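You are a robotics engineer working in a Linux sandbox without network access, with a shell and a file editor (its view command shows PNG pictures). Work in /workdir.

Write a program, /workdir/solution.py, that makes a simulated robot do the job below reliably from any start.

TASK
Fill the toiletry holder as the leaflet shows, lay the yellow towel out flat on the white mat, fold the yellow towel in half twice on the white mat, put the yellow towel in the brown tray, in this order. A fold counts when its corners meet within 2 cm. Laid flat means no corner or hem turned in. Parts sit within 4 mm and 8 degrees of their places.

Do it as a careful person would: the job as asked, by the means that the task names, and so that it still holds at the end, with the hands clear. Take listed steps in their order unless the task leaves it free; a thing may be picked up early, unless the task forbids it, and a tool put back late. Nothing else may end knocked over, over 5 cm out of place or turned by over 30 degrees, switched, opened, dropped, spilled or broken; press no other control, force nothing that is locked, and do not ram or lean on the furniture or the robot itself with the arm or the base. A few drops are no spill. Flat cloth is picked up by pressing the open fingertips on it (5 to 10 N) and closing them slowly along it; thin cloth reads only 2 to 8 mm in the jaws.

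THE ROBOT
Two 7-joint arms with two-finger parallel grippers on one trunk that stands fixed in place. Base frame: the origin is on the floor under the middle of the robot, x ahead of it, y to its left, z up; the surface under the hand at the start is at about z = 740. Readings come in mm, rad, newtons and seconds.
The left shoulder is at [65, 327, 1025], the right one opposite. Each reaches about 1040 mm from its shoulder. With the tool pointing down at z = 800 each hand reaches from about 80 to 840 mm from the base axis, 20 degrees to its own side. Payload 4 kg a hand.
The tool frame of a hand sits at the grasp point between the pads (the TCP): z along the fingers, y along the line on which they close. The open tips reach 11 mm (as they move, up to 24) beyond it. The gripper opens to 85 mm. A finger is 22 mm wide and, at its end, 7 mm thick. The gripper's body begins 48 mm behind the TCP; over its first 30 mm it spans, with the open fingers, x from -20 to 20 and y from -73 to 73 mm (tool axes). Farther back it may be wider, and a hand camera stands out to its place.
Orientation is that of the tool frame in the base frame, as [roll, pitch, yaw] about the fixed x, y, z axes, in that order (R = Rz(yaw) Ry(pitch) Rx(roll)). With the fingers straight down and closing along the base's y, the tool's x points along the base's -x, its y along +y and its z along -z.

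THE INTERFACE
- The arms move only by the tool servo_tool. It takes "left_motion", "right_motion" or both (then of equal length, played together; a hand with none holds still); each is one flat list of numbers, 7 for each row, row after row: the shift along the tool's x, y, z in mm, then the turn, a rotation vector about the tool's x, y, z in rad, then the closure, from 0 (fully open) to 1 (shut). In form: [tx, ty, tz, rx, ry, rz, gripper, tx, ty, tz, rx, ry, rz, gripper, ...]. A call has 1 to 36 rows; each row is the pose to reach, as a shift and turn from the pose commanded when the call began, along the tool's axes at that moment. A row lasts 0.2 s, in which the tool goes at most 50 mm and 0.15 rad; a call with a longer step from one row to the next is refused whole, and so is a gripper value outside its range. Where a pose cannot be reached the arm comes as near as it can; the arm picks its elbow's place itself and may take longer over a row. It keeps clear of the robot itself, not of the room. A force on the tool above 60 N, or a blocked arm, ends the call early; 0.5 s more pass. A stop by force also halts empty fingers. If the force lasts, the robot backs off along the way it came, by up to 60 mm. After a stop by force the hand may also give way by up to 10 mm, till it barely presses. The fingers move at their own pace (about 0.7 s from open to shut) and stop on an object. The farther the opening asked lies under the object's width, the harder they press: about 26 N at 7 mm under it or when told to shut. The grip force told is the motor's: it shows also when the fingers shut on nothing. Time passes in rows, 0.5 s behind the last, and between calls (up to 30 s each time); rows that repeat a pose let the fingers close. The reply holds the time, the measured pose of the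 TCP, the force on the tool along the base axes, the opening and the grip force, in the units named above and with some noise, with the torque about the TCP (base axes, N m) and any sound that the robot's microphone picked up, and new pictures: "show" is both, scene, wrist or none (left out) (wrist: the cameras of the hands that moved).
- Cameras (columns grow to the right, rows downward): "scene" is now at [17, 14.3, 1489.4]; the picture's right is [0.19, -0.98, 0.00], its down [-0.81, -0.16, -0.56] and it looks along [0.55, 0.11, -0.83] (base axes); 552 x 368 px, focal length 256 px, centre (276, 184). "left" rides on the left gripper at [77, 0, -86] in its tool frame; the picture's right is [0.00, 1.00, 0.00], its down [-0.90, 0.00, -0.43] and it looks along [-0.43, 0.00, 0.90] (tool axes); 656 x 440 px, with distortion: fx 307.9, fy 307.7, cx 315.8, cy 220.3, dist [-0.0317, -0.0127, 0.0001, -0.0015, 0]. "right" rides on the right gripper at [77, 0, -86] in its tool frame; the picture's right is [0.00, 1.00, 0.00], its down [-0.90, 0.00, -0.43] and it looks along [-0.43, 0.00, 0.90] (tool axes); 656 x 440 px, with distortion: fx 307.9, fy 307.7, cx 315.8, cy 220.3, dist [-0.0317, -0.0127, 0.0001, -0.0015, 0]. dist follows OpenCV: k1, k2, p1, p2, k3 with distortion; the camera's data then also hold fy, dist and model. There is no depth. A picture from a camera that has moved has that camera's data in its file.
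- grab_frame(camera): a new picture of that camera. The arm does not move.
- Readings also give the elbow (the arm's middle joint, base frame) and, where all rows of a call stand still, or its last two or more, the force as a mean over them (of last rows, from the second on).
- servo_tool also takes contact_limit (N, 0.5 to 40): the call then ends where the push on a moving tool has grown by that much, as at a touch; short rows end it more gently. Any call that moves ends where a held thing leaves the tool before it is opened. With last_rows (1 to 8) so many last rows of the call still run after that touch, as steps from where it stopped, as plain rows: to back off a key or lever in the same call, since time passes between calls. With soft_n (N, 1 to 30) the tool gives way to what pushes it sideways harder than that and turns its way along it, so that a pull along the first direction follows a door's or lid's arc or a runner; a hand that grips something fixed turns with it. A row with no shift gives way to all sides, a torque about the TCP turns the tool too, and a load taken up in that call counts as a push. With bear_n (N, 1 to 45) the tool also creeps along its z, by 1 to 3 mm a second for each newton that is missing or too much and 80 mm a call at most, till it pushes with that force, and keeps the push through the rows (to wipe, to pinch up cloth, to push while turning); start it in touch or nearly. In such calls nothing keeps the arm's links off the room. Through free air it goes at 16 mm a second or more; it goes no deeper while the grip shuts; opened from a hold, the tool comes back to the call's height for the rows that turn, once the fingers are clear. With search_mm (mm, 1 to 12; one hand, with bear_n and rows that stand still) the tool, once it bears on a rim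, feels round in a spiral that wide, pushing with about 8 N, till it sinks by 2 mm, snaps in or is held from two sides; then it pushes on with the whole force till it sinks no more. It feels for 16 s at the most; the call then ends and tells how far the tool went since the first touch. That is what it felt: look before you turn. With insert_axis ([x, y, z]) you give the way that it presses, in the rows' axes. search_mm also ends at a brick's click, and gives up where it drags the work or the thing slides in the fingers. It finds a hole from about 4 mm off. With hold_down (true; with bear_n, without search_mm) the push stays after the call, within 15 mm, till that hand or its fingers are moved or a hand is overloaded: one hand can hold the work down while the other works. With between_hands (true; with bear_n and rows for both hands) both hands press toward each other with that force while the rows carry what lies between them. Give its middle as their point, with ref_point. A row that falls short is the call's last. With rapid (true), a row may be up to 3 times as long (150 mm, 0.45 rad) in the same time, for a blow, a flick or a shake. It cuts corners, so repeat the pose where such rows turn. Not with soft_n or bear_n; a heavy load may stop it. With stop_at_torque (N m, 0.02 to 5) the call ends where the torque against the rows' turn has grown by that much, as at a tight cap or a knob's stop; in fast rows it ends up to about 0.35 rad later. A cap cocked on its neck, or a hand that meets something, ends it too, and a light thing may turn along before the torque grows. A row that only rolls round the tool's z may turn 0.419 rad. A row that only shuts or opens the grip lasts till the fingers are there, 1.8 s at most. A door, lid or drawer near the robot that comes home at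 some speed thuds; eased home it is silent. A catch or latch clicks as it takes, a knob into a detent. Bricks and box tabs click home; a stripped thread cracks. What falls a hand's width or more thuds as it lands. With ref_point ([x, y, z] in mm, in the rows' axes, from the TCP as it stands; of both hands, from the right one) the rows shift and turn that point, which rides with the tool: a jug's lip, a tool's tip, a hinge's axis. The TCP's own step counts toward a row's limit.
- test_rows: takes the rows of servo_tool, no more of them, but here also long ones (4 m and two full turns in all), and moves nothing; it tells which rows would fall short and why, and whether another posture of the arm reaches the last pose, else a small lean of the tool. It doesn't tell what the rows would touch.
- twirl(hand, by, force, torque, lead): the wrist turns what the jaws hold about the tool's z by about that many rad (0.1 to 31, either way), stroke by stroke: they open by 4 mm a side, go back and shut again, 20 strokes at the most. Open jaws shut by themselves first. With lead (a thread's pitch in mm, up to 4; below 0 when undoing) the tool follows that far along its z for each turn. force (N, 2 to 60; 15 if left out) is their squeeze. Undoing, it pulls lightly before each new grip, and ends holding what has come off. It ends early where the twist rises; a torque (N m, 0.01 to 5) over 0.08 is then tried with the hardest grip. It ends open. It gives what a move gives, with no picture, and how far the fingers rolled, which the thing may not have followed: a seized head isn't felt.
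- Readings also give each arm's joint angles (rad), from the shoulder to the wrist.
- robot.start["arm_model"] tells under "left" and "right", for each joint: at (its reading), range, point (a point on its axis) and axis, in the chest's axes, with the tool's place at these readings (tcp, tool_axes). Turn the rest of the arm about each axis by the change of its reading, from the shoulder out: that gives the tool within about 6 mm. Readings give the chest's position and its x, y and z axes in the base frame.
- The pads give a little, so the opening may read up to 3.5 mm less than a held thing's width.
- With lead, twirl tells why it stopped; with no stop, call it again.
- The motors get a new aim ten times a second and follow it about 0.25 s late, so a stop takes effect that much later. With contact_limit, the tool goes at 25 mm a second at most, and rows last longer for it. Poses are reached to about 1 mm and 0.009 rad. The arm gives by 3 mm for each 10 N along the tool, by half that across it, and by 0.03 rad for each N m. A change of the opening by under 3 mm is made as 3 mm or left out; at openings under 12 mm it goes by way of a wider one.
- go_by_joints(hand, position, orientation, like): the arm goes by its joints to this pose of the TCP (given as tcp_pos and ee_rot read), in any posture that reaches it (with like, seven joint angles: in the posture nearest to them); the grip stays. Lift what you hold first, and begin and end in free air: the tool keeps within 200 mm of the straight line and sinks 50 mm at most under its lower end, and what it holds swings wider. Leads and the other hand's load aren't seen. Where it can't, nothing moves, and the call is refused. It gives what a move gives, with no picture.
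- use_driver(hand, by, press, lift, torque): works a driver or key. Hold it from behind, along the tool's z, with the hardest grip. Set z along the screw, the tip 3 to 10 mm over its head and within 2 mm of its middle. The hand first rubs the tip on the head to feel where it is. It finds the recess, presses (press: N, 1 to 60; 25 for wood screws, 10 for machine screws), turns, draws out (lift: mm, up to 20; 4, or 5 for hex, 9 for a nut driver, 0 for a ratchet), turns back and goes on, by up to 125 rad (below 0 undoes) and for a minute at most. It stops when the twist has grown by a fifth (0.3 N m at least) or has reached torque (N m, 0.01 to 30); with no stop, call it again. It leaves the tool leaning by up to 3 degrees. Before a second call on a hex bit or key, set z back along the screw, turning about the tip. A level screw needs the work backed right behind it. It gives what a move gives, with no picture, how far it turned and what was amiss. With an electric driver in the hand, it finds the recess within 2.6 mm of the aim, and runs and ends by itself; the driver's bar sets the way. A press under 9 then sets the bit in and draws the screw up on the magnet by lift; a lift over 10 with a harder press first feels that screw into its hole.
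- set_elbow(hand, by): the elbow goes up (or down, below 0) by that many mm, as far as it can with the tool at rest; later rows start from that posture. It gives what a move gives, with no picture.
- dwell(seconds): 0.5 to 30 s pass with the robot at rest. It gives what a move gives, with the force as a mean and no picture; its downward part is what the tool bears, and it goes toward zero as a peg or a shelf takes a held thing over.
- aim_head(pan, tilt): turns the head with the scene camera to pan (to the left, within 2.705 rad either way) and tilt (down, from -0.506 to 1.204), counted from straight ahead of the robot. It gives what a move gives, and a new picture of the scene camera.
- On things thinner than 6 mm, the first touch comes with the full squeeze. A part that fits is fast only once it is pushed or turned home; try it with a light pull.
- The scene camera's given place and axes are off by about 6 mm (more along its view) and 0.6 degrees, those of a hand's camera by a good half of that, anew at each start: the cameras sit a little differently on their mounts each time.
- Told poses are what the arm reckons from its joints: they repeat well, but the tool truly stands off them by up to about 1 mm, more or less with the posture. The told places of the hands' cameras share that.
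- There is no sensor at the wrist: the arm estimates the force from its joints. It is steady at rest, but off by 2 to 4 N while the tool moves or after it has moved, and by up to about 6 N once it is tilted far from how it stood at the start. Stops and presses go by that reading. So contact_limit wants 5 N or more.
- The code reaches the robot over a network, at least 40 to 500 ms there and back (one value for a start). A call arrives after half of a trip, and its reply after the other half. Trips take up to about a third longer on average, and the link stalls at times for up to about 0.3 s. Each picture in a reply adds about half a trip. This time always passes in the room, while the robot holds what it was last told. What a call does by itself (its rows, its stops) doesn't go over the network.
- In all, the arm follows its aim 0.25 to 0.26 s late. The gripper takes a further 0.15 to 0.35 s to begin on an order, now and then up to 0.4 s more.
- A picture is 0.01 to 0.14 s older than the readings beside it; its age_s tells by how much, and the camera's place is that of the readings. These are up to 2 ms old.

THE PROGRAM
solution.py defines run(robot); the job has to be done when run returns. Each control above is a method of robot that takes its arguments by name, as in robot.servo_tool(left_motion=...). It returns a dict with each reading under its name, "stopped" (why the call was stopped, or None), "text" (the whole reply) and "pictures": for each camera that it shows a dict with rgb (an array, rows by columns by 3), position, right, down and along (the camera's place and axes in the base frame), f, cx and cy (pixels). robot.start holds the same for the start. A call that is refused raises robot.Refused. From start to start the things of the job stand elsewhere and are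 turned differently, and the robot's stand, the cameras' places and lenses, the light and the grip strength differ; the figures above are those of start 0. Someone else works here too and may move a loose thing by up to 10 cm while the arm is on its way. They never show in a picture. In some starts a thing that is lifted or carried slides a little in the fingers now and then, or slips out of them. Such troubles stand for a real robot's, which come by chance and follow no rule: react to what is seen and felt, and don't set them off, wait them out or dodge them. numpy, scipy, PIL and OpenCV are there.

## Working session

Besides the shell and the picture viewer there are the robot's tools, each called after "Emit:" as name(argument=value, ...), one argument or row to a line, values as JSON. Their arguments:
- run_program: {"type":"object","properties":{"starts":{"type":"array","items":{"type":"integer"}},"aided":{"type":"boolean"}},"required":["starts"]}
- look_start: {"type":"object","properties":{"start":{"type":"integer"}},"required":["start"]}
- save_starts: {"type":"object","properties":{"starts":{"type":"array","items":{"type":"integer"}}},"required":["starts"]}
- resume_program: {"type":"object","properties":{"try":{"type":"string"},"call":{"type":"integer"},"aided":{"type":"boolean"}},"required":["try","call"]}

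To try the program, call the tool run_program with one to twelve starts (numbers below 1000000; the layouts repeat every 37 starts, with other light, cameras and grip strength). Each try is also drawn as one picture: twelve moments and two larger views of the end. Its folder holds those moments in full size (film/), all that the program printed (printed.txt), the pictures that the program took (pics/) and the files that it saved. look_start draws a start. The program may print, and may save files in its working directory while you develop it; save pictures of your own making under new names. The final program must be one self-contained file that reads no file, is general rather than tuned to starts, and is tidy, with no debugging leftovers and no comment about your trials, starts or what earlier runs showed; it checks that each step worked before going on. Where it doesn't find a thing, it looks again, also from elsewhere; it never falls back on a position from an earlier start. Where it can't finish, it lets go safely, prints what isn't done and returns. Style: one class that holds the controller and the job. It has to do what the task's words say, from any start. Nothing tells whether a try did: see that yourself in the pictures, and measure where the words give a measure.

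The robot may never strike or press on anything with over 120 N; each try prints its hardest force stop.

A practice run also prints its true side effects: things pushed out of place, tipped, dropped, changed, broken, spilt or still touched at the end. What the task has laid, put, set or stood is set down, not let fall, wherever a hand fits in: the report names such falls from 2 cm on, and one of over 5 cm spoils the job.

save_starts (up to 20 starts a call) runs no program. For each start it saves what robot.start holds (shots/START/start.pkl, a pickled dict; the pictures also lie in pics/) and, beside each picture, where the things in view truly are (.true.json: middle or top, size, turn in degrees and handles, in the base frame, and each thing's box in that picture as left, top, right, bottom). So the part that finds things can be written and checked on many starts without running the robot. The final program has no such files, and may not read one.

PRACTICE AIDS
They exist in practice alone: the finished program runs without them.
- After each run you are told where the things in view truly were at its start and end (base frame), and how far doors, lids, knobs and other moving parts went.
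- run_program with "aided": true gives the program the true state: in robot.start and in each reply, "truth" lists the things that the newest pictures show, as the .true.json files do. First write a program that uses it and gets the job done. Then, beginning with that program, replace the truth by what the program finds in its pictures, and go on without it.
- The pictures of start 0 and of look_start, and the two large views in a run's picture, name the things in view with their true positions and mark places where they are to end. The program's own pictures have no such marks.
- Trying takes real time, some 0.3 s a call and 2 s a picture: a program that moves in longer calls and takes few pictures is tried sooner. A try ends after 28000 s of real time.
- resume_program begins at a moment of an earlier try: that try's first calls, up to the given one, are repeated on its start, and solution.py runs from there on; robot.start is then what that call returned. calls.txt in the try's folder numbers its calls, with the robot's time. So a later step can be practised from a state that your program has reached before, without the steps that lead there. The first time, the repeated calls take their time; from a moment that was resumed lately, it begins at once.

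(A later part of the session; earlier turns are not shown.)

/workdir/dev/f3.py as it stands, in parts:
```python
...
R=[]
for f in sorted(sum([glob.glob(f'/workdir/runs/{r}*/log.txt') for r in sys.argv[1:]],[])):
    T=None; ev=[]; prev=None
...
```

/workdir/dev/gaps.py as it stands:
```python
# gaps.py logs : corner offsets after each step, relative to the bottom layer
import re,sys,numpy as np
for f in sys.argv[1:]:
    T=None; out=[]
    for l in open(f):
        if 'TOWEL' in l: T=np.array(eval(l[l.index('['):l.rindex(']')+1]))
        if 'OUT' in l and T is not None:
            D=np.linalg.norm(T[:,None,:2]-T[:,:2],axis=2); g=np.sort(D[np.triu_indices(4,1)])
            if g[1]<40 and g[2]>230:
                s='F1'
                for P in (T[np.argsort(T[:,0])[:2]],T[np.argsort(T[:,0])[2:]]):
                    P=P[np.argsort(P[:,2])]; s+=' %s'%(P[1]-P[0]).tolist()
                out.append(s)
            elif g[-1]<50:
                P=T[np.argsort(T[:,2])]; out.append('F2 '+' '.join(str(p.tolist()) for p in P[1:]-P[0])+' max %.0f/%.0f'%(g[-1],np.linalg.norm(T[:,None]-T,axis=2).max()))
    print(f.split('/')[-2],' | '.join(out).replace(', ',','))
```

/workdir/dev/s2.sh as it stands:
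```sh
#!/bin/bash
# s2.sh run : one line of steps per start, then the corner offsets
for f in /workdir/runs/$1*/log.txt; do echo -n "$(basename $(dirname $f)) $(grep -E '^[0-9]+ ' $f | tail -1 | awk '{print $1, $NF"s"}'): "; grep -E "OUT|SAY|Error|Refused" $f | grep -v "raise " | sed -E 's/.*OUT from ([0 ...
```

Emit:
run_program(
  starts=[69,52,54,50,37,51,68,39,46,58,72,45],
  aided=true,
)

```text
start 69: the program ran to its end; ended at 338 s after 122 calls; force stops 0; side effects: none; picture: runs/091_start69/film.png
truly, at the start (base frame, mm): toiletry holder middle [420.0, 353.0, 754.0], turned -87.0 degrees; orange hair wash bottle middle [651.0, 363.0, 783.0], turned 106.0 degrees; green hair balm bottle middle [467.0, 553.0, 783.0], turned -112.0 degrees; blue shower gel bottle middle [577.0, 322.0, 783.0], turned -17.0 degrees; purple hand cream bottle middle [594.0, 498.0, 783.0], turned -144.0 degrees; red bath foam bottle middle [597.0, 423.0, 783.0], turned 147.0 degrees; pink soap bar middle [521.0, 348.0, 762.0], turned 90.0 degrees; yellow towel middle [431.0, -339.0, 752.0], its own corners [[353.0, -234.0, 743.0], [419.0, -512.0, 745.0], [502.0, -432.0, 743.0], [446.0, -172.0, 761.0]], 46% lying open; white mat top [530.0, 50.0, 742.0], turned -90.0 degrees; brown tray top [681.0, -248.0, 745.0], turned -87.0 degrees; brown tray middle [681.0, -248.0, 752.0], turned -87.0 degrees
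truly, at the end (base frame, mm): toiletry holder middle [420.0, 353.0, 754.0], turned -87.0 degrees; orange hair wash bottle middle [651.0, 363.0, 783.0], turned 106.0 degrees; green hair balm bottle middle [467.0, 553.0, 783.0], turned -112.0 degrees; blue shower gel bottle middle [577.0, 322.0, 783.0], turned -17.0 degrees; purple hand cream bottle middle [594.0, 498.0, 783.0], turned -144.0 degrees; red bath foam bottle middle [597.0, 423.0, 783.0], turned 147.0 degrees; pink soap bar middle [521.0, 348.0, 762.0], turned 90.0 degrees; yellow towel middle [687.0, -256.0, 765.0], its own corners [[733.0, -324.0, 752.0], [739.0, -318.0, 765.0], [712.0, -329.0, 748.0], [726.0, -322.0, 750.0]], 20% lying open; white mat top [530.0, 50.0, 742.0], turned -90.0 degrees; brown tray top [681.0, -248.0, 745.0], turned -87.0 degrees; brown tray middle [681.0, -248.0, 752.0], turned -87.0 degrees

start 52: the program ran to its end; ended at 355 s after 120 calls; force stops 0; side effects: none; picture: runs/091_start52/film.png
truly, at the start (base frame, mm): toiletry holder middle [428.0, 429.0, 754.0], turned -90.0 degrees; orange hair wash bottle middle [636.0, 419.0, 783.0], turned -100.0 degrees; green hair balm bottle middle [627.0, 528.0, 783.0], turned 58.0 degrees; blue shower gel bottle middle [472.0, 594.0, 783.0], turned -173.0 degrees; purple hand cream bottle middle [545.0, 438.0, 783.0], turned 58.0 degrees; red bath foam bottle middle [519.0, 645.0, 783.0], turned 0.0 degrees; pink soap bar middle [753.0, 546.0, 762.0], turned 63.0 degrees; yellow towel middle [434.0, -248.0, 752.0], its own corners [[364.0, -138.0, 743.0], [410.0, -420.0, 745.0], [498.0, -346.0, 743.0], [460.0, -83.0, 761.0]], 46% lying open; white mat top [530.0, 150.0, 742.0], turned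 -90.0 degrees; brown tray top [671.0, -190.0, 745.0], turned -94.0 degrees; brown tray middle [671.0, -190.0, 752.0], turned -94.0 degrees
truly, at the end (base frame, mm): toiletry holder middle [428.0, 429.0, 754.0], turned -90.0 degrees; orange hair wash bottle middle [636.0, 419.0, 783.0], turned -100.0 degrees; green hair balm bottle middle [627.0, 528.0, 783.0], turned 58.0 degrees; blue shower gel bottle middle [472.0, 594.0, 783.0], turned -173.0 degrees; purple hand cream bottle middle [545.0, 438.0, 783.0], turned 58.0 degrees; red bath foam bottle middle [519.0, 645.0, 783.0], turned 0.0 degrees; pink soap bar middle [753.0, 546.0, 762.0], turned 63.0 degrees; yellow towel middle [676.0, -196.0, 761.0], its own corners [[732.0, -278.0, 750.0], [727.0, -260.0, 771.0], [714.0, -265.0, 748.0], [724.0, -270.0, 749.0]], 24% lying open; white mat top [530.0, 150.0, 742.0], turned -90.0 degrees; brown tray top [671.0, -190.0, 745.0], turned -94.0 degrees; brown tray middle [671.0, -190.0, 752.0], turned -94.0 degrees; toiletry leaflet middle [879.0, 169.0, 873.0], turned -90.0 degrees

start 54: the program ran to its end; ended at 281 s after 106 calls; force stops 0; side effects: none; picture: runs/091_start54/film.png
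truly, at the start (base frame, mm): toiletry holder middle [408.0, 340.0, 754.0], turned 101.0 degrees; orange hair wash bottle middle [768.0, 417.0, 783.0], turned 165.0 degrees; green hair balm bottle middle [563.0, 334.0, 783.0], turned -52.0 degrees; blue shower gel bottle middle [710.0, 455.0, 783.0], turned -148.0 degrees; purple hand cream bottle middle [595.0, 426.0, 783.0], turned -89.0 degrees; red bath foam bottle middle [646.0, 314.0, 783.0], turned 71.0 degrees; pink soap bar middle [529.0, 453.0, 762.0], turned -173.0 degrees; yellow towel middle [440.0, -339.0, 752.0], its own corners [[367.0, -231.0, 743.0], [421.0, -511.0, 745.0], [507.0, -435.0, 743.0], [462.0, -173.0, 761.0]], 46% lying open; white mat top [530.0, 50.0, 742.0], turned -90.0 degrees; brown tray top [721.0, -252.0, 745.0], turned -80.0 degrees; brown tray middle [721.0, -252.0, 752.0], turned -80.0 degrees; toiletry leaflet middle [856.0, 130.0, 873.0], turned -85.0 degrees
truly, at the end (base frame, mm): toiletry holder middle [408.0, 340.0, 754.0], turned 101.0 degrees; orange hair wash bottle middle [768.0, 417.0, 783.0], turned 165.0 degrees; green hair balm bottle middle [563.0, 334.0, 783.0], turned -52.0 degrees; blue shower gel bottle middle [710.0, 455.0, 783.0], turned -148.0 degrees; purple hand cream bottle middle [595.0, 426.0, 783.0], turned -89.0 degrees; red bath foam bottle middle [646.0, 314.0, 783.0], turned 71.0 degrees; pink soap bar middle [529.0, 453.0, 762.0], turned -173.0 degrees; yellow towel middle [735.0, -255.0, 763.0], its own corners [[799.0, -313.0, 764.0], [794.0, -310.0, 748.0], [803.0, -310.0, 752.0], [807.0, -307.0, 758.0]], 21% lying open; white mat top [530.0, 50.0, 742.0], turned -90.0 degrees; brown tray top [721.0, -252.0, 745.0], turned -80.0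 degrees; brown tray middle [721.0, -252.0, 752.0], turned -80.0 degrees

start 50: the program ran to its end; ended at 269 s after 108 calls; force stops 0; side effects: none; picture: runs/091_start50/film.png
truly, at the start (base frame, mm): toiletry holder middle [513.0, 407.0, 754.0], turned -98.0 degrees; orange hair wash bottle middle [641.0, 356.0, 783.0], turned 107.0 degrees; green hair balm bottle middle [819.0, 445.0, 783.0], turned -117.0 degrees; blue shower gel bottle middle [527.0, 554.0, 783.0], turned 61.0 degrees; purple hand cream bottle middle [691.0, 610.0, 783.0], turned 122.0 degrees; red bath foam bottle middle [675.0, 451.0, 783.0], turned 0.0 degrees; pink soap bar middle [750.0, 410.0, 762.0], turned -107.0 degrees; yellow towel middle [466.0, -288.0, 752.0], its own corners [[386.0, -184.0, 743.0], [458.0, -461.0, 745.0], [539.0, -379.0, 743.0], [477.0, -121.0, 761.0]], 45% lying open; white mat top [580.0, 100.0, 742.0], turned -90.0 degrees; brown tray top [737.0, -224.0, 745.0], turned -90.0 degrees; brown tray middle [737.0, -224.0, 752.0], turned -90.0 degrees
truly, at the end (base frame, mm): toiletry holder middle [513.0, 407.0, 754.0], turned -98.0 degrees; orange hair wash bottle middle [641.0, 356.0, 783.0], turned 107.0 degrees; green hair balm bottle middle [819.0, 445.0, 783.0], turned -117.0 degrees; blue shower gel bottle middle [527.0, 554.0, 783.0], turned 61.0 degrees; purple hand cream bottle middle [691.0, 610.0, 783.0], turned 122.0 degrees; red bath foam bottle middle [675.0, 451.0, 783.0], turned 0.0 degrees; pink soap bar middle [750.0, 410.0, 762.0], turned -107.0 degrees; yellow towel middle [746.0, -236.0, 762.0], its own corners [[807.0, -300.0, 765.0], [788.0, -306.0, 748.0], [800.0, -306.0, 750.0], [807.0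, -299.0, 754.0]], 23% lying open; white mat top [580.0, 100.0, 742.0], turned -90.0 degrees; brown tray top [737.0, -224.0, 745.0], turned -90.0 degrees; brown tray middle [737.0, -224.0, 752.0], turned -90.0 degrees

start 37: the program ran to its end; ended at 333 s after 117 calls; force stops 0; side effects: none; picture: runs/091_start37/film.png
truly, at the start (base frame, mm): toiletry holder middle [435.0, 549.0, 754.0], turned -17.0 degrees; orange hair wash bottle middle [586.0, 602.0, 783.0], turned -42.0 degrees; green hair balm bottle middle [634.0, 525.0, 783.0], turned -119.0 degrees; blue shower gel bottle middle [673.0, 648.0, 783.0], turned 15.0 degrees; purple hand cream bottle middle [402.0, 429.0, 783.0], turned 156.0 degrees; red bath foam bottle middle [633.0, 399.0, 783.0], turned 165.0 degrees; pink soap bar middle [487.0, 404.0, 762.0], turned -100.0 degrees; yellow towel middle [440.0, -202.0, 752.0], its own corners [[359.0, -99.0, 743.0], [433.0, -375.0, 745.0], [514.0, -292.0, 743.0], [450.0, -35.0, 761.0]], 46% lying open; white mat top [530.0, 150.0, 742.0], turned -90.0 degrees; brown tray top [666.0, -171.0, 745.0], turned -71.0 degrees; brown tray middle [666.0, -171.0, 752.0], turned -71.0 degrees
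truly, at the end (base frame, mm): toiletry holder middle [435.0, 549.0, 754.0], turned -17.0 degrees; orange hair wash bottle middle [586.0, 602.0, 783.0], turned -42.0 degrees; green hair balm bottle middle [634.0, 525.0, 783.0], turned -119.0 degrees; blue shower gel bottle middle [673.0, 648.0, 783.0], turned 15.0 degrees; purple hand cream bottle middle [402.0, 429.0, 783.0], turned 156.0 degrees; red bath foam bottle middle [633.0, 399.0, 783.0], turned 165.0 degrees; pink soap bar middle [487.0, 404.0, 762.0], turned -100.0 degrees; yellow towel middle [674.0, -180.0, 761.0], its own corners [[763.0, -207.0, 759.0], [759.0, -204.0, 767.0], [757.0, -206.0, 748.0], [754.0, -202.0, 754.0]], 24% lying open; white mat top [530.0, 150.0, 742.0], turned -90.0 degrees; brown tray top [666.0, -176.0, 745.0], turned -71.0 degrees; brown tray middle [666.0, -176.0, 752.0], turned -71.0 degrees

start 51: the program ran to its end; ended at 355 s after 122 calls; force stops 0; side effects: none; picture: runs/091_start51/film.png
truly, at the start (base frame, mm): toiletry holder middle [523.0, 421.0, 754.0], turned -83.0 degrees; orange hair wash bottle middle [664.0, 458.0, 783.0], turned 113.0 degrees; green hair balm bottle middle [774.0, 403.0, 783.0], turned -7.0 degrees; blue shower gel bottle middle [744.0, 457.0, 783.0], turned -14.0 degrees; purple hand cream bottle middle [793.0, 348.0, 783.0], turned -65.0 degrees; red bath foam bottle middle [495.0, 559.0, 783.0], turned -20.0 degrees; pink soap bar middle [720.0, 566.0, 762.0], turned -152.0 degrees; yellow towel middle [531.0, -249.0, 752.0], its own corners [[454.0, -143.0, 743.0], [518.0, -422.0, 745.0], [601.0, -342.0, 743.0], [547.0, -83.0, 761.0]], 46% lying open; white mat top [630.0, 100.0, 742.0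], turned -90.0 degrees; brown tray top [749.0, -209.0, 745.0], turned -86.0 degrees; brown tray middle [749.0, -209.0, 752.0], turned -86.0 degrees
truly, at the end (base frame, mm): toiletry holder middle [523.0, 421.0, 754.0], turned -83.0 degrees; orange hair wash bottle middle [664.0, 458.0, 783.0], turned 113.0 degrees; green hair balm bottle middle [774.0, 403.0, 783.0], turned -7.0 degrees; blue shower gel bottle middle [744.0, 457.0, 783.0], turned -14.0 degrees; purple hand cream bottle middle [793.0, 348.0, 783.0], turned -65.0 degrees; red bath foam bottle middle [495.0, 559.0, 783.0], turned -20.0 degrees; pink soap bar middle [720.0, 566.0, 762.0], turned -152.0 degrees; yellow towel middle [754.0, -224.0, 759.0], its own corners [[842.0, -271.0, 760.0], [827.0, -264.0, 766.0], [835.0, -276.0, 748.0], [836.0, -270.0, 754.0]], 26% lying open; white mat top [630.0, 100.0, 742.0], turned -90.0 degrees; brown tray top [749.0, -209.0, 745.0], turned -86.0 degrees; brown tray middle [749.0, -209.0, 752.0], turned -86.0 degrees

start 68: the program ran to its end; ended at 318 s after 124 calls; force stops 0; side effects: none; picture: runs/091_start68/film.png
truly, at the start (base frame, mm): toiletry holder middle [421.0, 450.0, 754.0], turned 88.0 degrees; orange hair wash bottle middle [652.0, 483.0, 783.0], turned 30.0 degrees; green hair balm bottle middle [447.0, 311.0, 783.0], turned 169.0 degrees; blue shower gel bottle middle [588.0, 315.0, 783.0], turned 78.0 degrees; purple hand cream bottle middle [518.0, 296.0, 783.0], turned -21.0 degrees; red bath foam bottle middle [535.0, 473.0, 783.0], turned 136.0 degrees; pink soap bar middle [693.0, 332.0, 762.0], turned -28.0 degrees; yellow towel middle [422.0, -315.0, 752.0], its own corners [[344.0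, -210.0, 743.0], [410.0, -488.0, 745.0], [493.0, -408.0, 743.0], [437.0, -148.0, 761.0]], 46% lying open; white mat top [530.0, 50.0, 742.0], turned -90.0 degrees; brown tray top [760.0, -255.0, 745.0], turned -81.0 degrees; brown tray middle [760.0, -255.0, 752.0], turned -81.0 degrees
truly, at the end (base frame, mm): toiletry holder middle [421.0, 450.0, 754.0], turned 88.0 degrees; orange hair wash bottle middle [652.0, 483.0, 783.0], turned 30.0 degrees; green hair balm bottle middle [447.0, 311.0, 783.0], turned 169.0 degrees; blue shower gel bottle middle [588.0, 315.0, 783.0], turned 78.0 degrees; purple hand cream bottle middle [518.0, 296.0, 783.0], turned -21.0 degrees; red bath foam bottle middle [535.0, 473.0, 783.0], turned 136.0 degrees; pink soap bar middle [693.0, 332.0, 762.0], turned -28.0 degrees; yellow towel middle [752.0, -261.0, 763.0], its own corners [[825.0, -319.0, 752.0], [825.0, -316.0, 758.0], [807.0, -316.0, 748.0], [816.0, -314.0, 750.0]], 23% lying open; white mat top [530.0, 50.0, 742.0], turned -90.0 degrees; brown tray top [760.0, -255.0, 745.0], turned -81.0 degrees; brown tray middle [760.0, -255.0, 752.0], turned -81.0 degrees

start 39: the program ran to its end; ended at 262 s after 107 calls; force stops 0; side effects: none; picture: runs/091_start39/film.png
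truly, at the start (base frame, mm): toiletry holder middle [404.0, 402.0, 754.0], turned -101.0 degrees; orange hair wash bottle middle [669.0, 343.0, 783.0], turned 16.0 degrees; green hair balm bottle middle [597.0, 391.0, 783.0], turned 157.0 degrees; blue shower gel bottle middle [451.0, 589.0, 783.0], turned 10.0 degrees; purple hand cream bottle middle [576.0, 561.0, 783.0], turned -25.0 degrees; red bath foam bottle middle [680.0, 470.0, 783.0], turned -89.0 degrees; pink soap bar middle [505.0, 535.0, 762.0], turned 165.0 degrees; yellow towel middle [424.0, -325.0, 752.0], its own corners [[338.0, -226.0, 743.0], [426.0, -498.0, 745.0], [502.0, -411.0, 743.0], [425.0, -158.0, 761.0]], 46% lying open; white mat top [530.0, 100.0, 742.0], turned -90.0 degrees; brown tray top [691.0, -243.0, 745.0], turned -59.0 degrees; toiletry leaflet middle [881.0, 290.0, 873.0], turned -104.0 degrees; brown tray middle [691.0, -243.0, 752.0], turned -59.0 degrees
truly, at the end (base frame, mm): toiletry holder middle [404.0, 402.0, 754.0], turned -101.0 degrees; orange hair wash bottle middle [669.0, 343.0, 783.0], turned 16.0 degrees; green hair balm bottle middle [597.0, 391.0, 783.0], turned 157.0 degrees; blue shower gel bottle middle [451.0, 589.0, 783.0], turned 10.0 degrees; purple hand cream bottle middle [576.0, 561.0, 783.0], turned -25.0 degrees; red bath foam bottle middle [680.0, 470.0, 783.0], turned -89.0 degrees; pink soap bar middle [505.0, 535.0, 762.0], turned 165.0 degrees; yellow towel middle [695.0, -244.0, 764.0], its own corners [[782.0, -266.0, 763.0], [763.0, -274.0, 748.0], [781.0, -265.0, 748.0], [783.0, -262.0, 753.0]], 22% lying open; white mat top [530.0, 100.0, 742.0], turned -90.0 degrees; brown tray top [691.0, -243.0, 745.0], turned -59.0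 degrees; brown tray middle [691.0, -243.0, 752.0], turned -59.0 degrees

start 46: the program ran to its end; ended at 318 s after 122 calls; force stops 0; side effects: none; picture: runs/091_start46/film.png
truly, at the start (base frame, mm): toiletry holder middle [418.0, 437.0, 754.0], turned -96.0 degrees; orange hair wash bottle middle [522.0, 516.0, 783.0], turned 142.0 degrees; green hair balm bottle middle [669.0, 502.0, 783.0], turned 115.0 degrees; blue shower gel bottle middle [594.0, 389.0, 783.0], turned 134.0 degrees; purple hand cream bottle middle [441.0, 615.0, 783.0], turned -1.0 degrees; red bath foam bottle middle [586.0, 517.0, 783.0], turned -130.0 degrees; pink soap bar middle [681.0, 389.0, 762.0], turned -74.0 degrees; yellow towel middle [425.0, -203.0, 752.0], its own corners [[352.0, -94.0, 743.0], [405.0, -375.0, 745.0], [492.0, -299.0, 743.0], [447.0, -37.0, 761.0]], 46% lying open; white mat top [530.0, 150.0, 742.0], turned -90.0 degrees; brown tray top [666.0, -206.0, 745.0], turned -78.0 degrees; brown tray middle [666.0, -206.0, 752.0], turned -78.0 degrees; toiletry leaflet middle [873.0, 282.0, 873.0], turned -92.0 degrees
truly, at the end (base frame, mm): toiletry holder middle [418.0, 437.0, 754.0], turned -96.0 degrees; orange hair wash bottle middle [522.0, 516.0, 783.0], turned 142.0 degrees; green hair balm bottle middle [669.0, 502.0, 783.0], turned 115.0 degrees; blue shower gel bottle middle [594.0, 389.0, 783.0], turned 134.0 degrees; purple hand cream bottle middle [441.0, 615.0, 783.0], turned -1.0 degrees; red bath foam bottle middle [586.0, 517.0, 783.0], turned -130.0 degrees; pink soap bar middle [681.0, 389.0, 762.0], turned -74.0 degrees; yellow towel middle [665.0, -214.0, 762.0], its own corners [[745.0,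 -264.0, 754.0], [740.0, -258.0, 765.0], [722.0, -265.0, 749.0], [738.0, -254.0, 750.0]], 23% lying open; white mat top [530.0, 150.0, 742.0], turned -90.0 degrees; brown tray top [666.0, -206.0, 745.0], turned -78.0 degrees; brown tray middle [666.0, -206.0, 752.0], turned -78.0 degrees

start 58: the program ran to its end; ended at 283 s after 108 calls; force stops 0; side effects: none; picture: runs/091_start58/film.png
truly, at the start (base frame, mm): toiletry holder middle [472.0, 393.0, 754.0], turned -96.0 degrees; orange hair wash bottle middle [641.0, 417.0, 783.0], turned -169.0 degrees; green hair balm bottle middle [615.0, 336.0, 783.0], turned 86.0 degrees; blue shower gel bottle middle [605.0, 508.0, 783.0], turned -123.0 degrees; purple hand cream bottle middle [739.0, 406.0, 783.0], turned 136.0 degrees; red bath foam bottle middle [695.0, 338.0, 783.0], turned -13.0 degrees; pink soap bar middle [395.0, 562.0, 762.0], turned -61.0 degrees; yellow towel middle [431.0, -338.0, 752.0], its own corners [[345.0, -239.0, 743.0], [433.0, -511.0, 745.0], [509.0, -424.0, 743.0], [432.0, -171.0, 761.0]], 46% lying open; white mat top [530.0, 100.0, 742.0], turned -90.0 degrees; brown tray top [672.0, -241.0, 745.0], turned -99.0 degrees; brown tray middle [672.0, -241.0, 752.0], turned -99.0 degrees
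truly, at the end (base frame, mm): toiletry holder middle [472.0, 393.0, 754.0], turned -96.0 degrees; orange hair wash bottle middle [641.0, 417.0, 783.0], turned -169.0 degrees; green hair balm bottle middle [615.0, 336.0, 783.0], turned 86.0 degrees; blue shower gel bottle middle [605.0, 508.0, 783.0], turned -123.0 degrees; purple hand cream bottle middle [739.0, 406.0, 783.0], turned 136.0 degrees; red bath foam bottle middle [695.0, 338.0, 783.0], turned -13.0 degrees; pink soap bar middle [395.0, 562.0, 762.0], turned -61.0 degrees; yellow towel middle [685.0, -247.0, 761.0], its own corners [[737.0, -323.0, 764.0], [739.0, -319.0, 748.0], [743.0, -318.0, 753.0], [745.0, -318.0, 759.0]], 23% lying open; white mat top [530.0, 100.0, 742.0], turned -90.0 degrees; brown tray top [672.0, -241.0, 745.0], turned -99.0 degrees; brown tray middle [672.0, -241.0, 752.0], turned -99.0 degrees

start 72: the program ran to its end; ended at 375 s after 140 calls; force stops 0; side effects: none; picture: runs/091_start72/film.png
truly, at the start (base frame, mm): toiletry holder middle [425.0, 440.0, 754.0], turned -99.0 degrees; orange hair wash bottle middle [548.0, 530.0, 783.0], turned 176.0 degrees; green hair balm bottle middle [608.0, 460.0, 783.0], turned 1.0 degrees; blue shower gel bottle middle [584.0, 343.0, 783.0], turned -89.0 degrees; purple hand cream bottle middle [529.0, 325.0, 783.0], turned -92.0 degrees; red bath foam bottle middle [665.0, 367.0, 783.0], turned 81.0 degrees; pink soap bar middle [675.0, 496.0, 762.0], turned -179.0 degrees; yellow towel middle [433.0, -266.0, 752.0], its own corners [[343.0, -170.0, 743.0], [442.0, -439.0, 745.0], [514.0, -349.0, 743.0], [428.0, -99.0, 761.0]], 46% lying open; white mat top [530.0, 100.0, 742.0],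 turned -90.0 degrees; brown tray top [657.0, -218.0, 745.0], turned -81.0 degrees; brown tray middle [657.0, -218.0, 752.0], turned -81.0 degrees
truly, at the end (base frame, mm): toiletry holder middle [425.0, 440.0, 754.0], turned -99.0 degrees; orange hair wash bottle middle [548.0, 530.0, 783.0], turned 176.0 degrees; green hair balm bottle middle [608.0, 460.0, 783.0], turned 1.0 degrees; blue shower gel bottle middle [584.0, 343.0, 783.0], turned -89.0 degrees; purple hand cream bottle middle [529.0, 325.0, 783.0], turned -92.0 degrees; red bath foam bottle middle [665.0, 367.0, 783.0], turned 81.0 degrees; pink soap bar middle [675.0, 496.0, 762.0], turned -179.0 degrees; yellow towel middle [577.0, 67.0, 760.0], its own corners [[597.0, -57.0, 745.0], [491.0, 25.0, 747.0], [526.0, 92.0, 745.0], [596.0, 128.0, 745.0]], 34% lying open; white mat top [530.0, 100.0, 742.0], turned -90.0 degrees; brown tray top [657.0, -218.0, 745.0], turned -81.0 degrees; brown tray middle [657.0, -218.0, 752.0], turned -81.0 degrees; toiletry leaflet middle [883.0, 355.0, 873.0], turned -103.0 degrees

start 45: the program ran to its end; ended at 293 s after 106 calls; force stops 0; side effects: none; picture: runs/091_start45/film.png
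truly, at the start (base frame, mm): toiletry holder middle [527.0, 390.0, 754.0], turned -89.0 degrees; orange hair wash bottle middle [679.0, 474.0, 783.0], turned 176.0 degrees; green hair balm bottle middle [790.0, 437.0, 783.0], turned -39.0 degrees; blue shower gel bottle middle [728.0, 362.0, 783.0], turned -169.0 degrees; purple hand cream bottle middle [483.0, 523.0, 783.0], turned -46.0 degrees; red bath foam bottle middle [658.0, 397.0, 783.0], turned -168.0 degrees; pink soap bar middle [667.0, 322.0, 762.0], turned -55.0 degrees; yellow towel middle [524.0, -274.0, 752.0], its own corners [[444.0, -170.0, 743.0], [515.0, -447.0, 745.0], [597.0, -365.0, 743.0], [536.0, -107.0, 761.0]], 45% lying open; white mat top [630.0, 100.0, 742.0], turned -90.0 degrees; brown tray top [757.0, -203.0, 745.0], turned -91.0 degrees; brown tray middle [757.0, -203.0, 752.0], turned -91.0 degrees
truly, at the end (base frame, mm): toiletry holder middle [527.0, 390.0, 754.0], turned -89.0 degrees; orange hair wash bottle middle [679.0, 474.0, 783.0], turned 176.0 degrees; green hair balm bottle middle [790.0, 437.0, 783.0], turned -39.0 degrees; blue shower gel bottle middle [728.0, 362.0, 783.0], turned -169.0 degrees; purple hand cream bottle middle [483.0, 523.0, 783.0], turned -46.0 degrees; red bath foam bottle middle [658.0, 397.0, 783.0], turned -168.0 degrees; pink soap bar middle [667.0, 322.0, 762.0], turned -55.0 degrees; yellow towel middle [762.0, -220.0, 763.0], its own corners [[817.0, -281.0, 758.0], [771.0, -291.0, 748.0], [807.0, -293.0, 748.0], [818.0, -284.0, 750.0]], 23% lying open; white mat top [630.0, 100.0, 742.0], turned -90.0 degrees; brown tray top [757.0, -203.0, 745.0], turned -91.0 degrees; brown tray middle [757.0, -203.0, 752.0], turned -91.0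 degrees
```

```bash
cd /workdir; dev/s2.sh 091 | head -12 | cut -c1-260; python3 dev/f3.py 091 | cut -c1-170; grep -E "PRE|END|REL" runs/091*/log.txt | sed 's/runs\/091_start//; s/\/log.txt//' | cut -c1-130; grep -h "TRF jaws" runs/091*/log.txt | awk '{print $3}' | tr '\n' ' '
```

```text
091_start37 117 1000s: 22:0.43,164x331,- 41:0.79,301x252,- 58:0.97,295x294,0 78:0.50,307x148,1 97:0.26,157x152,2 !out of time 
091_start39 107 709s: 20:0.43,164x329,- 41:0.97,295x295,0 60:0.51,303x149,1 79:0.25,151x149,2 99:0.22,127x157,- 105:0.22,127x157,- !Done 
091_start45 106 890s: 20:0.43,164x329,- 37:0.96,298x296,0 57:0.52,307x153,1 78:0.25,149x153,2 98:0.23,142x163,- 104:0.23,142x163,- !Done 
091_start46 122 897s: 22:0.43,158x341,- 39:0.62,315x202,- 56:0.94,287x295,0 75:0.50,306x149,1 94:0.26,156x150,2 114:0.22,143x156,- 120:0.22,143x156,- !Done 
091_start50 108 836s: 20:0.43,163x329,- 40:0.97,297x297,0 59:0.52,306x151,1 80:0.25,154x150,2 100:0.23,148x156,- 106:0.23,148x156,- !Done 
091_start51 122 1011s: 20:0.43,164x330,- 39:0.61,318x200,- 58:0.97,301x292,0 77:0.50,307x148,1 96:0.25,158x150,2 116:0.26,155x157,2 !out of time 
091_start52 120 1015s: 22:0.43,158x339,- 41:0.59,310x192,- 60:0.97,303x292,0 80:0.50,306x147,1 100:0.26,160x155,2 !out of time 
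091_start54 106 816s: 20:0.43,164x328,- 39:0.96,295x296,0 59:0.51,305x149,1 78:0.25,152x150,2 98:0.21,124x154,- 104:0.21,124x154,- !Done 
091_start58 108 824s: 20:0.43,164x329,- 41:0.96,296x296,0 61:0.51,304x150,1 80:0.25,149x151,2 100:0.23,137x155,- 106:0.23,136x154,- !Done 
091_start68 124 931s: 24:0.42,156x343,- 41:0.79,294x250,- 58:0.97,298x295,0 77:0.50,304x149,1 96:0.26,162x152,2 116:0.24,142x157,- 122:0.24,144x157,- !Done 
091_start69 122 943s: 20:0.43,164x329,- 37:0.80,296x257,- 55:0.97,293x295,0 75:0.51,308x149,1 94:0.26,157x152,2 114:0.21,128x162,- 120:0.21,129x162,- !Done 
091_start72 140 1068s: 20:0.43,164x330,- 38:0.98,295x298,0 57:0.52,308x151,1 76:0.25,151x152,- 106:0.35,250x160,- 128:0.32,297x132,- !out of time 
91:51 Nb=1 x499 w 6.3  5.2  3.8  3.8 z 7 F10| pre -14, -8, -2  -3,-12,  3 | shut   0, -9,  8   2,-15, 12 | air  -1, -5,  6   0,-12,  9| end -14 gap  16
91:52 Nb=1 x402 w 5.6  5.2  4.8  4.8 z 7 F11| pre -13, -1, -2  -5,-14,  7 | shut   1,  4,  0   0,-17, 18 | air  -1,  7,  0   0,-17, 16| end -16 gap  24
91:50 Nb=0 x464 w 6.5  6.5  5.1  5.1 z 7 F 9| pre -13,-10, -3   1,-14,  5 | shut   3,-10,  0   2,-13, 13 | air  -2, -5, -2   0,-10, 11| end  -7 gap  13
91:46 Nb=1 x414 w 8.0  8.0  6.3  6.3 z 6 F10| pre -15, -7, -2  -5,-10,  4 | shut   0, -6, -2   2,-12, 18 | air  -2, -2, -3   0, -9, 18| end  -9 gap  15
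91:37 Nb=1 x417 w 8.1  8.1  6.4  6.4 z 6 F10| pre -13, -7, -3   0,-11,  2 | shut   0, -5,  8   3,-13, 12 | air  -1, -2,  9   0,-11, 10| end  -9 gap  16
91:39 Nb=0 x414 w 7.7  6.8  6.4  6.4 z 6 F11| pre -15,-15, -2   0,-14,  6 | shut   1,-14, -1   0,-12, 15 | air  -1, -9, -3   0,-10, 13| end  -9 gap  11
91:69 Nb=1 x416 w 7.3  7.3  6.4  6.4 z 5 F10| pre -14, -9, -2   0,-13,  3 | shut   0,-10,  0   2,-17, 13 | air  -2, -5, -1   0,-14, 10| end -14 gap  14
91:72 Nb=0 x418 w 7.7  7.7  6.4  6.4 z 6 F10| pre -16, -7, -3   2,-12,  7 | shut   0, -7, -1   3,-14, 14 | air  -2, -2, -3   2,-12, 12| end  -3 gap  17
91:58 Nb=0 x420 w 8.3  7.7  6.5  6.5 z 6 F10| pre -15,-16, -2   0,-13,  5 | shut   0,-16,  0   3,-11, 16 | air  -3,-12, -3   1,-10, 14| end  -3 gap  10
91:68 Nb=1 x425 w 7.6  7.6  6.5  6.5 z 7 F10| pre -11, -9, -1  -3,-11,  2 | shut   0, -7, 10   3,-14, 13 | air  -1, -4, 10   1,-11, 11| end -14 gap  18
91:54 Nb=0 x421 w 7.7  7.2  7.2  7.2 z 6 F10| pre -13,-13, -2   4,-14,  5 | shut   1,-13,  0   4,-13, 15 | air  -2, -9, -1   2,-11, 12| end  -6 gap  16
91:45 Nb=0 x504 w 8.1  8.1  7.8  6.3 z 6 F12| pre -13, -9, -1   2,-12,  8 | shut   0, -9,  0   3,-12, 16 | air  -2, -4, -2   2,-11, 11| end  -4 gap  16
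37:  PRE [[-139, -67, 19], [-153, -65, 5], [136, -69, 5], [144, -66, 21]] box [307.0, 148.0] order [0, 1, 2, 3]
37:  END [[-9, 6], [-14, 7], [-6, 9]] [15, 24, 5, 11] max 16
37:  REL before box [157.0, 152.0] [[-10, 5], [-15, 7], [-7, 8]] [15, 24, 5, 11] max 16
39:  PRE [[-136, -67, 21], [-152, -72, 6], [139, -69, 5], [148, -69, 13]] box [303.0, 149.0] order [3, 0, 1, 2]
39:  END [[-9, -3], [-11, -2], [-3, -2]] [16, 31, 5, 11] max 11
39:  REL before box [151.0, 149.0] [[-9, -3], [-11, -2], [-3, -2]] [16, 31, 5, 11] max 11
39:  REL n0 tray box [127.0, 157.0] [[-3, -3], [-23, 2], [-3, -1]] [13, 23, 8, 8] max 23
45:  PRE [[-138, -63, 21], [-152, -62, 5], [138, -68, 5], [150, -68, 12]] box [307.0, 153.0] order [3, 0, 1, 2]
45:  END [[-4, 4], [-16, -4], [-4, -5]] [15, 31, 5, 10] max 16
45:  REL before box [149.0, 153.0] [[-4, 4], [-16, -4], [-4, -5]] [15, 31, 5, 10] max 16
45:  REL n0 tray box [142.0, 163.0] [[-1, 3], [-47, -6], [-11, -9]] [10, 18, 8, 8] max 48
46:  PRE [[-145, -65, 17], [-155, -63, 5], [133, -71, 5], [143, -65, 23]] box [306.0, 149.0] order [0, 1, 2, 3]
46:  END [[-9, 8], [-14, 6], [-6, 7]] [15, 31, 5, 11] max 15
46:  REL before box [156.0, 150.0] [[-10, 7], [-14, 5], [-7, 7]] [15, 31, 5, 11] max 15
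46:  REL n0 tray box [143.0, 156.0] [[-2, 7], [-22, 8], [-3, 12]] [14, 25, 9, 10] max 23
50:  PRE [[-138, -67, 20], [-153, -65, 6], [136, -69, 5], [149, -70, 12]] box [306.0, 151.0] order [3, 0, 1, 2]
50:  END [[-7, -3], [-13, -4], [-2, -3]] [17, 28, 5, 10] max 14
50:  REL before box [154.0, 150.0] [[-7, -2], [-13, -3], [-2, -3]] [17, 28, 5, 10] max 14
50:  REL n0 tray box [148.0, 156.0] [[0, -1], [-20, -4], [-8, -6]] [14, 25, 8, 10] max 20
51:  PRE [[-144, -69, 18], [-154, -67, 5], [131, -70, 5], [144, -67, 21]] box [307.0, 148.0] order [0, 1, 2, 3]
51:  END [[-14, 9], [-12, 7], [-3, 6]] [17, 27, 5, 11] max 17
51:  REL before box [158.0, 150.0] [[-15, 8], [-13, 6], [-4, 6]] [17, 27, 5, 11] max 17
51:  REL n0 tray box [155.0, 157.0] [[-13, 11], [-8, -3], [-6, 3]] [20, 26, 8, 14] max 17
52:  PRE [[-146, -71, 13], [-154, -58, 5], [134, -70, 5], [144, -69, 21]] box [306.0, 147.0] order [0, 1, 2, 3]
52:  END [[-16, 18], [-16, 11], [-7, 9]] [14, 33, 5, 10] max 24
52:  REL before box [160.0, 155.0] [[-18, 16], [-17, 9], [-8, 8]] [14, 33, 5, 10] max 24
54:  PRE [[-135, -65, 21], [-153, -68, 5], [137, -68, 5], [148, -69, 12]] box [305.0, 149.0] order [3, 0, 1, 2]
54:  END [[-6, -1], [-16, -2], [-5, -2]] [16, 28, 5, 10] max 16
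54:  REL before box [152.0, 150.0] [[-6, -1], [-16, -1], [-5, -2]] [16, 28, 5, 10] max 16
54:  REL n0 tray box [124.0, 154.0] [[-9, -4], [-13, 0], [-5, -2]] [18, 24, 8, 12] max 13
58:  PRE [[-139, -68, 22], [-154, -74, 6], [136, -69, 5], [145, -69, 13]] box [304.0, 150.0] order [3, 0, 1, 2]
58:  END [[-3, -2], [-10, 2], [-2, 2]] [17, 30, 5, 11] max 10
58:  REL before box [149.0, 151.0] [[-3, -2], [-10, 1], [-2, 2]] [17, 30, 5, 11] max 10
58:  REL n0 tray box [137.0, 155.0] [[-8, -5], [-6, -1], [-2, 0]] [19, 24, 8, 13] max 9
68:  PRE [[-141, -68, 21], [-150, -67, 7], [133, -67, 5], [140, -66, 19]] box [304.0, 149.0] order [0, 1, 2, 3]
68:  END [[-14, 4], [-18, 6], [-11, 7]] [10, 22, 5, 10] max 19
68:  REL before box [162.0, 152.0] [[-14, 3], [-18, 5], [-11, 6]] [10, 22, 5, 10] max 19
68:  REL n0 tray box [142.0, 157.0] [[1, 3], [-17, 7], [-7, 7]] [12, 18, 8, 10] max 18
69:  PRE [[-139, -66, 22], [-154, -66, 5], [137, -72, 5], [143, -64, 18]] box [308.0, 149.0] order [0, 1, 2, 3]
69:  END [[-14, 2], [-14, -5], [-9, 0]] [15, 32, 5, 10] max 15
69:  REL before box [157.0, 152.0] [[-14, 2], [-14, -5], [-9, -1]] [15, 32, 5, 10] max 15
69:  REL n0 tray box [128.0, 162.0] [[6, 6], [-21, -3], [-7, 3]] [12, 25, 8, 10] max 29
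72:  PRE [[-135, -65, 22], [-154, -65, 6], [138, -70, 5], [151, -70, 11]] box [308.0, 151.0] order [3, 0, 1, 2]
72:  END [[-3, 10], [-15, -2], [-2, -3]] [15, 29, 5, 10] max 18
w11,8 w11,8 w8,8 w8,8 w6,7 w10,8 w12,6 w12,6 w12,6 w7,6 w7,6 w6,5 w9,8 w11,8 w9,8 w9,7 w6,8 Exception ignored on flushing sys.stdout:
BrokenPipeError: [Errno 32] Broken pipe
```

```bash
cd /workdir; for s in 39 45 46 69 58 54 51; do echo $s; grep -h "TRC" runs/091_start$s/log.txt | cut -c1-170; done; grep -A6 "OUT from 76" runs/091_start72/log.txt | head -3 | cut -c1-250
```

```text
39
  TRC jaws w83,20 z17 [0. 0.] F9 [[35, -48, 9], [36, -46, 21], [20, -54, 5], [30, -52, 6]]
  TRC haul w83,17 z118 [1. 1.] F-1 [[29, -50, 100], [36, -44, 116], [13, -52, 90], [25, -51, 94]]
  TRC haul w83,17 z125 [13.  8.] F-1 [[31, -52, 113], [34, -45, 130], [17, -52, 98], [27, -53, 104]]
  TRC haul w83,16 z28 [ 0. -0.] F11 [[37, -44, 15], [37, -43, 28], [27, -46, 8], [34, -47, 11]]
  TRC jaws w83,78 z13 [-0. -0.] F0 [[39, -49, 13], [34, -51, 24], [16, -48, 8], [35, -51, 8]]
45
  TRC jaws w84,20 z17 [ 1. 21.] F8 [[36, -50, 8], [35, -44, 15], [14, -58, 5], [30, -58, 5]]
  TRC haul w84,18 z120 [14.  7.] F-1 [[29, -58, 117], [26, -49, 127], [14, -61, 110], [26, -62, 113]]
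  TRC haul w84,18 z125 [15. -0.] F-1 [[29, -58, 129], [25, -48, 138], [14, -62, 122], [26, -62, 126]]
  TRC haul w84,17 z27 [3. 0.] F6 [[26, -62, 25], [24, -51, 36], [12, -64, 17], [23, -68, 22]]
  TRC jaws w84,78 z13 [2. 0.] F1 [[29, -58, 17], [28, -54, 30], [-11, -66, 8], [21, -67, 13]]
46
  TRC jaws w83,20 z15 [0. 1.] F9 [[35, -56, 9], [33, -45, 21], [17, -48, 5], [27, -49, 6]]
  TRC haul w83,16 z120 [5. 3.] F-1 [[30, -56, 106], [29, -46, 122], [6, -49, 102], [22, -49, 104]]
  TRC haul w83,15 z124 [15.  3.] F-3 [[29, -57, 119], [26, -46, 134], [10, -50, 107], [25, -50, 113]]
  TRC haul w83,13 z28 [-0. -0.] F12 [[34, -49, 28], [30, -41, 43], [22, -44, 14], [33, -41, 20]]
  TRC jaws w83,78 z14 [-0. -0.] F0 [[31, -61, 21], [27, -51, 34], [8, -54, 14], [27, -49, 15]]
69
  TRC jaws w83,20 z15 [0. 0.] F9 [[31, -53, 11], [38, -44, 24], [19, -59, 5], [24, -52, 9]]
  TRC haul w83,16 z117 [-0. -0.] F-2 [[31, -53, 110], [39, -43, 126], [15, -60, 95], [24, -52, 104]]
  TRC haul w83,16 z124 [15.  1.] F-3 [[30, -55, 120], [35, -45, 139], [19, -62, 104], [24, -54, 115]]
  TRC haul w83,16 z27 [-0.  0.] F6 [[32, -53, 22], [40, -43, 34], [18, -62, 19], [26, -53, 18]]
  TRC jaws w83,78 z13 [-1.  0.] F-2 [[22, -61, 22], [26, -54, 37], [4, -64, 11], [17, -58, 17]]
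58
  TRC jaws w85,20 z15 [0. 0.] F9 [[39, -43, 10], [36, -46, 18], [24, -47, 5], [34, -44, 6]]
  TRC haul w85,18 z118 [2. 1.] F-1 [[30, -46, 100], [33, -47, 116], [16, -48, 92], [23, -46, 93]]
  TRC haul w85,18 z124 [15. -2.] F-1 [[31, -47, 112], [34, -48, 129], [19, -49, 101], [26, -47, 103]]
  TRC haul w85,17 z26 [0. 0.] F9 [[41, -37, 17], [38, -42, 27], [35, -41, 8], [39, -39, 12]]
  TRC jaws w85,78 z13 [-0.  0.] F1 [[56, -45, 19], [49, -51, 25], [50, -47, 8], [53, -46, 14]]
54
  TRC jaws w83,22 z15 [ 0. -0.] F9 [[30, -47, 7], [29, -48, 14], [13, -51, 5], [24, -52, 4]]
  TRC haul w83,18 z119 [0. 0.] F-0 [[26, -46, 100], [32, -45, 115], [11, -50, 93], [19, -48, 95]]
  TRC haul w83,18 z125 [15.  2.] F-1 [[29, -47, 114], [29, -46, 129], [17, -50, 103], [26, -49, 108]]
  TRC haul w83,17 z27 [0. 0.] F11 [[37, -47, 22], [32, -46, 33], [31, -49, 12], [33, -51, 18]]
  TRC jaws w83,79 z13 [0. 0.] F2 [[44, -52, 17], [36, -55, 26], [30, -52, 8], [39, -54, 12]]
51
  TRC jaws w83,19 z17 [ 2. 14.] F9 [[33, -55, 12], [28, -46, 25], [21, -55, 5], [28, -51, 8]]
  TRC haul w83,16 z120 [11.  5.] F0 [[31, -55, 123], [25, -43, 138], [23, -57, 109], [27, -52, 115]]
  TRC haul w83,16 z125 [15.  1.] F0 [[30, -56, 136], [23, -43, 149], [21, -59, 121], [26, -53, 127]]
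  TRC haul w83,15 z24 [1. 1.] F6 [[30, -58, 26], [27, -44, 40], [20, -61, 14], [26, -55, 20]]
  TRC jaws w83,78 z12 [1. 0.] F1 [[35, -60, 22], [27, -48, 32], [24, -63, 10], [31, -56, 17]]
  OUT from 76 area 0.25 box [151. 152.] fill 0.93 rel [ 78. -54.] hems [144. 150. 130. 150.] tips [13.  9.  8. 19.] folds None gaps [4, 10, 13, 13, 15, 18] open 0.26
80 servo  l n14 p[429.5, 480.5, 1053.0] F[0.8, 1.2, -0.7] w82.9 g0.1  208.8 530
81 servo  r n17 p[642.8, 1.4, 837.4] F[1.9, -1.2, 0.9] w34.6 g0.1  212.9 536
```

```bash
cd /workdir; cat dev/cl.py | head -50; python3 dev/cl.py tray 091
```

```text
import sys; sys.path.insert(0,'/workdir/dev')
from hv import *
def closes(runs):
    for f in sorted(sum([glob.glob(f'/workdir/runs/{r}*/log.txt') for r in runs],[])):
        run=f.split('/')[-2]; L=open(f).read().split('\n'); P=pics(run); j=Job(R()); j.mount={k:np.array(v) for k,v in eval([l for l in L if l.startswith('mount')][0][6:]).items()}
        rp=[n for n in sorted(P) if 'right' in P[n]]
        if not rp: continue
        j.view_of('right',load(P[rp[0]])); prev=None; stage=None; tag=None
        for l in L:
            if 'OUT from' in l: prev,stage=stage,(l.split('folds')[1].split()[0] if 'area 0.2' not in l else 'q')
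            if '  REL' in l: tag={'before':'mat','n0':'tray','n1':'mat2'}.get(l.split()[1],'tray2')
            if 'round 1 done' in l: stage='x'
            m=re.match(r'  CLOSE (\d+) (\[.*?\]) (\[.*?\]) (.*)',l)
            if m:
                kind='mat' if prev=='1' else 'tray' if prev=='q' and last=='mat' else 'other'; last=kind
                if tag: kind=tag
                if kind!='other': yield dict(run=run,n=int(m[1]),kind=kind,c=np.array(eval(m[2])),way=np.array(eval(m[3])),T=np.array(eval(m[4])),f=P[int(m[1])],gain=j.gain['right'],mount=j.mount)
def view(o):
    j=Job(R()); j.gain['right']=o['gain']; j.mount=o['mount']; return j,j.view_of('right',load(o['f']))
def gap(T): return np.linalg.norm(T[:,None,:2]-T[:,:2],axis=2).max()
def tile(o,S=2.0,H=60,extra=None):
    j,v=view(o); a=o['way']; b=across(a); st=np.arange(-H*S,H*S)/S; u,w=np.meshgrid(-st,-st); c=o['c']-20*a+20*b
    pts=np.dstack([c[0]+w*a[0]+u*b[0],c[1]+w*a[1]+u*b[1],np.full_like(u,760)]); im=(j.sample(v['rgb'],j.project(v,pts))*300).clip(0,255).astype(np.uint8)
    def px(p): q=j.onto(v,j.project(v,np.array(p,float)),760)[:2]-c; return (int(S*(H-q@b)),int(S*(H-q@a)))
    for p,col in zip(o['T'][np.argsort(o['T'][:,2])],[(0,0,255),(0,200,0),(255,0,255),(255,0,0)]): cv2.circle(im,px(p),2,col,-1)
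    if extra: extra(im,px,j,v,o)
    cv2.putText(im,'%s:%d %s %.0f'%(o['run'][9:],o['n'],o['kind'],gap(o['T'])),(2,12),0,.42,(0,0,0),1); return im
def sheet(ims,cols=6):
    ims=ims+[ims[0]*0]*(-len(ims)%cols); Image.fromarray(np.vstack([np.hstack(ims[i:i+cols]) for i in range(0,len(ims),cols)])).save('/tmp/a.png')
if __name__=='__main__':
    O=list(closes(sys.argv[2:])); pickle.dump(O,open('/tmp/cl.pkl','wb')); print(len(O)); sheet([tile(o) for o in O if o['kind']==sys.argv[1]])
20
```

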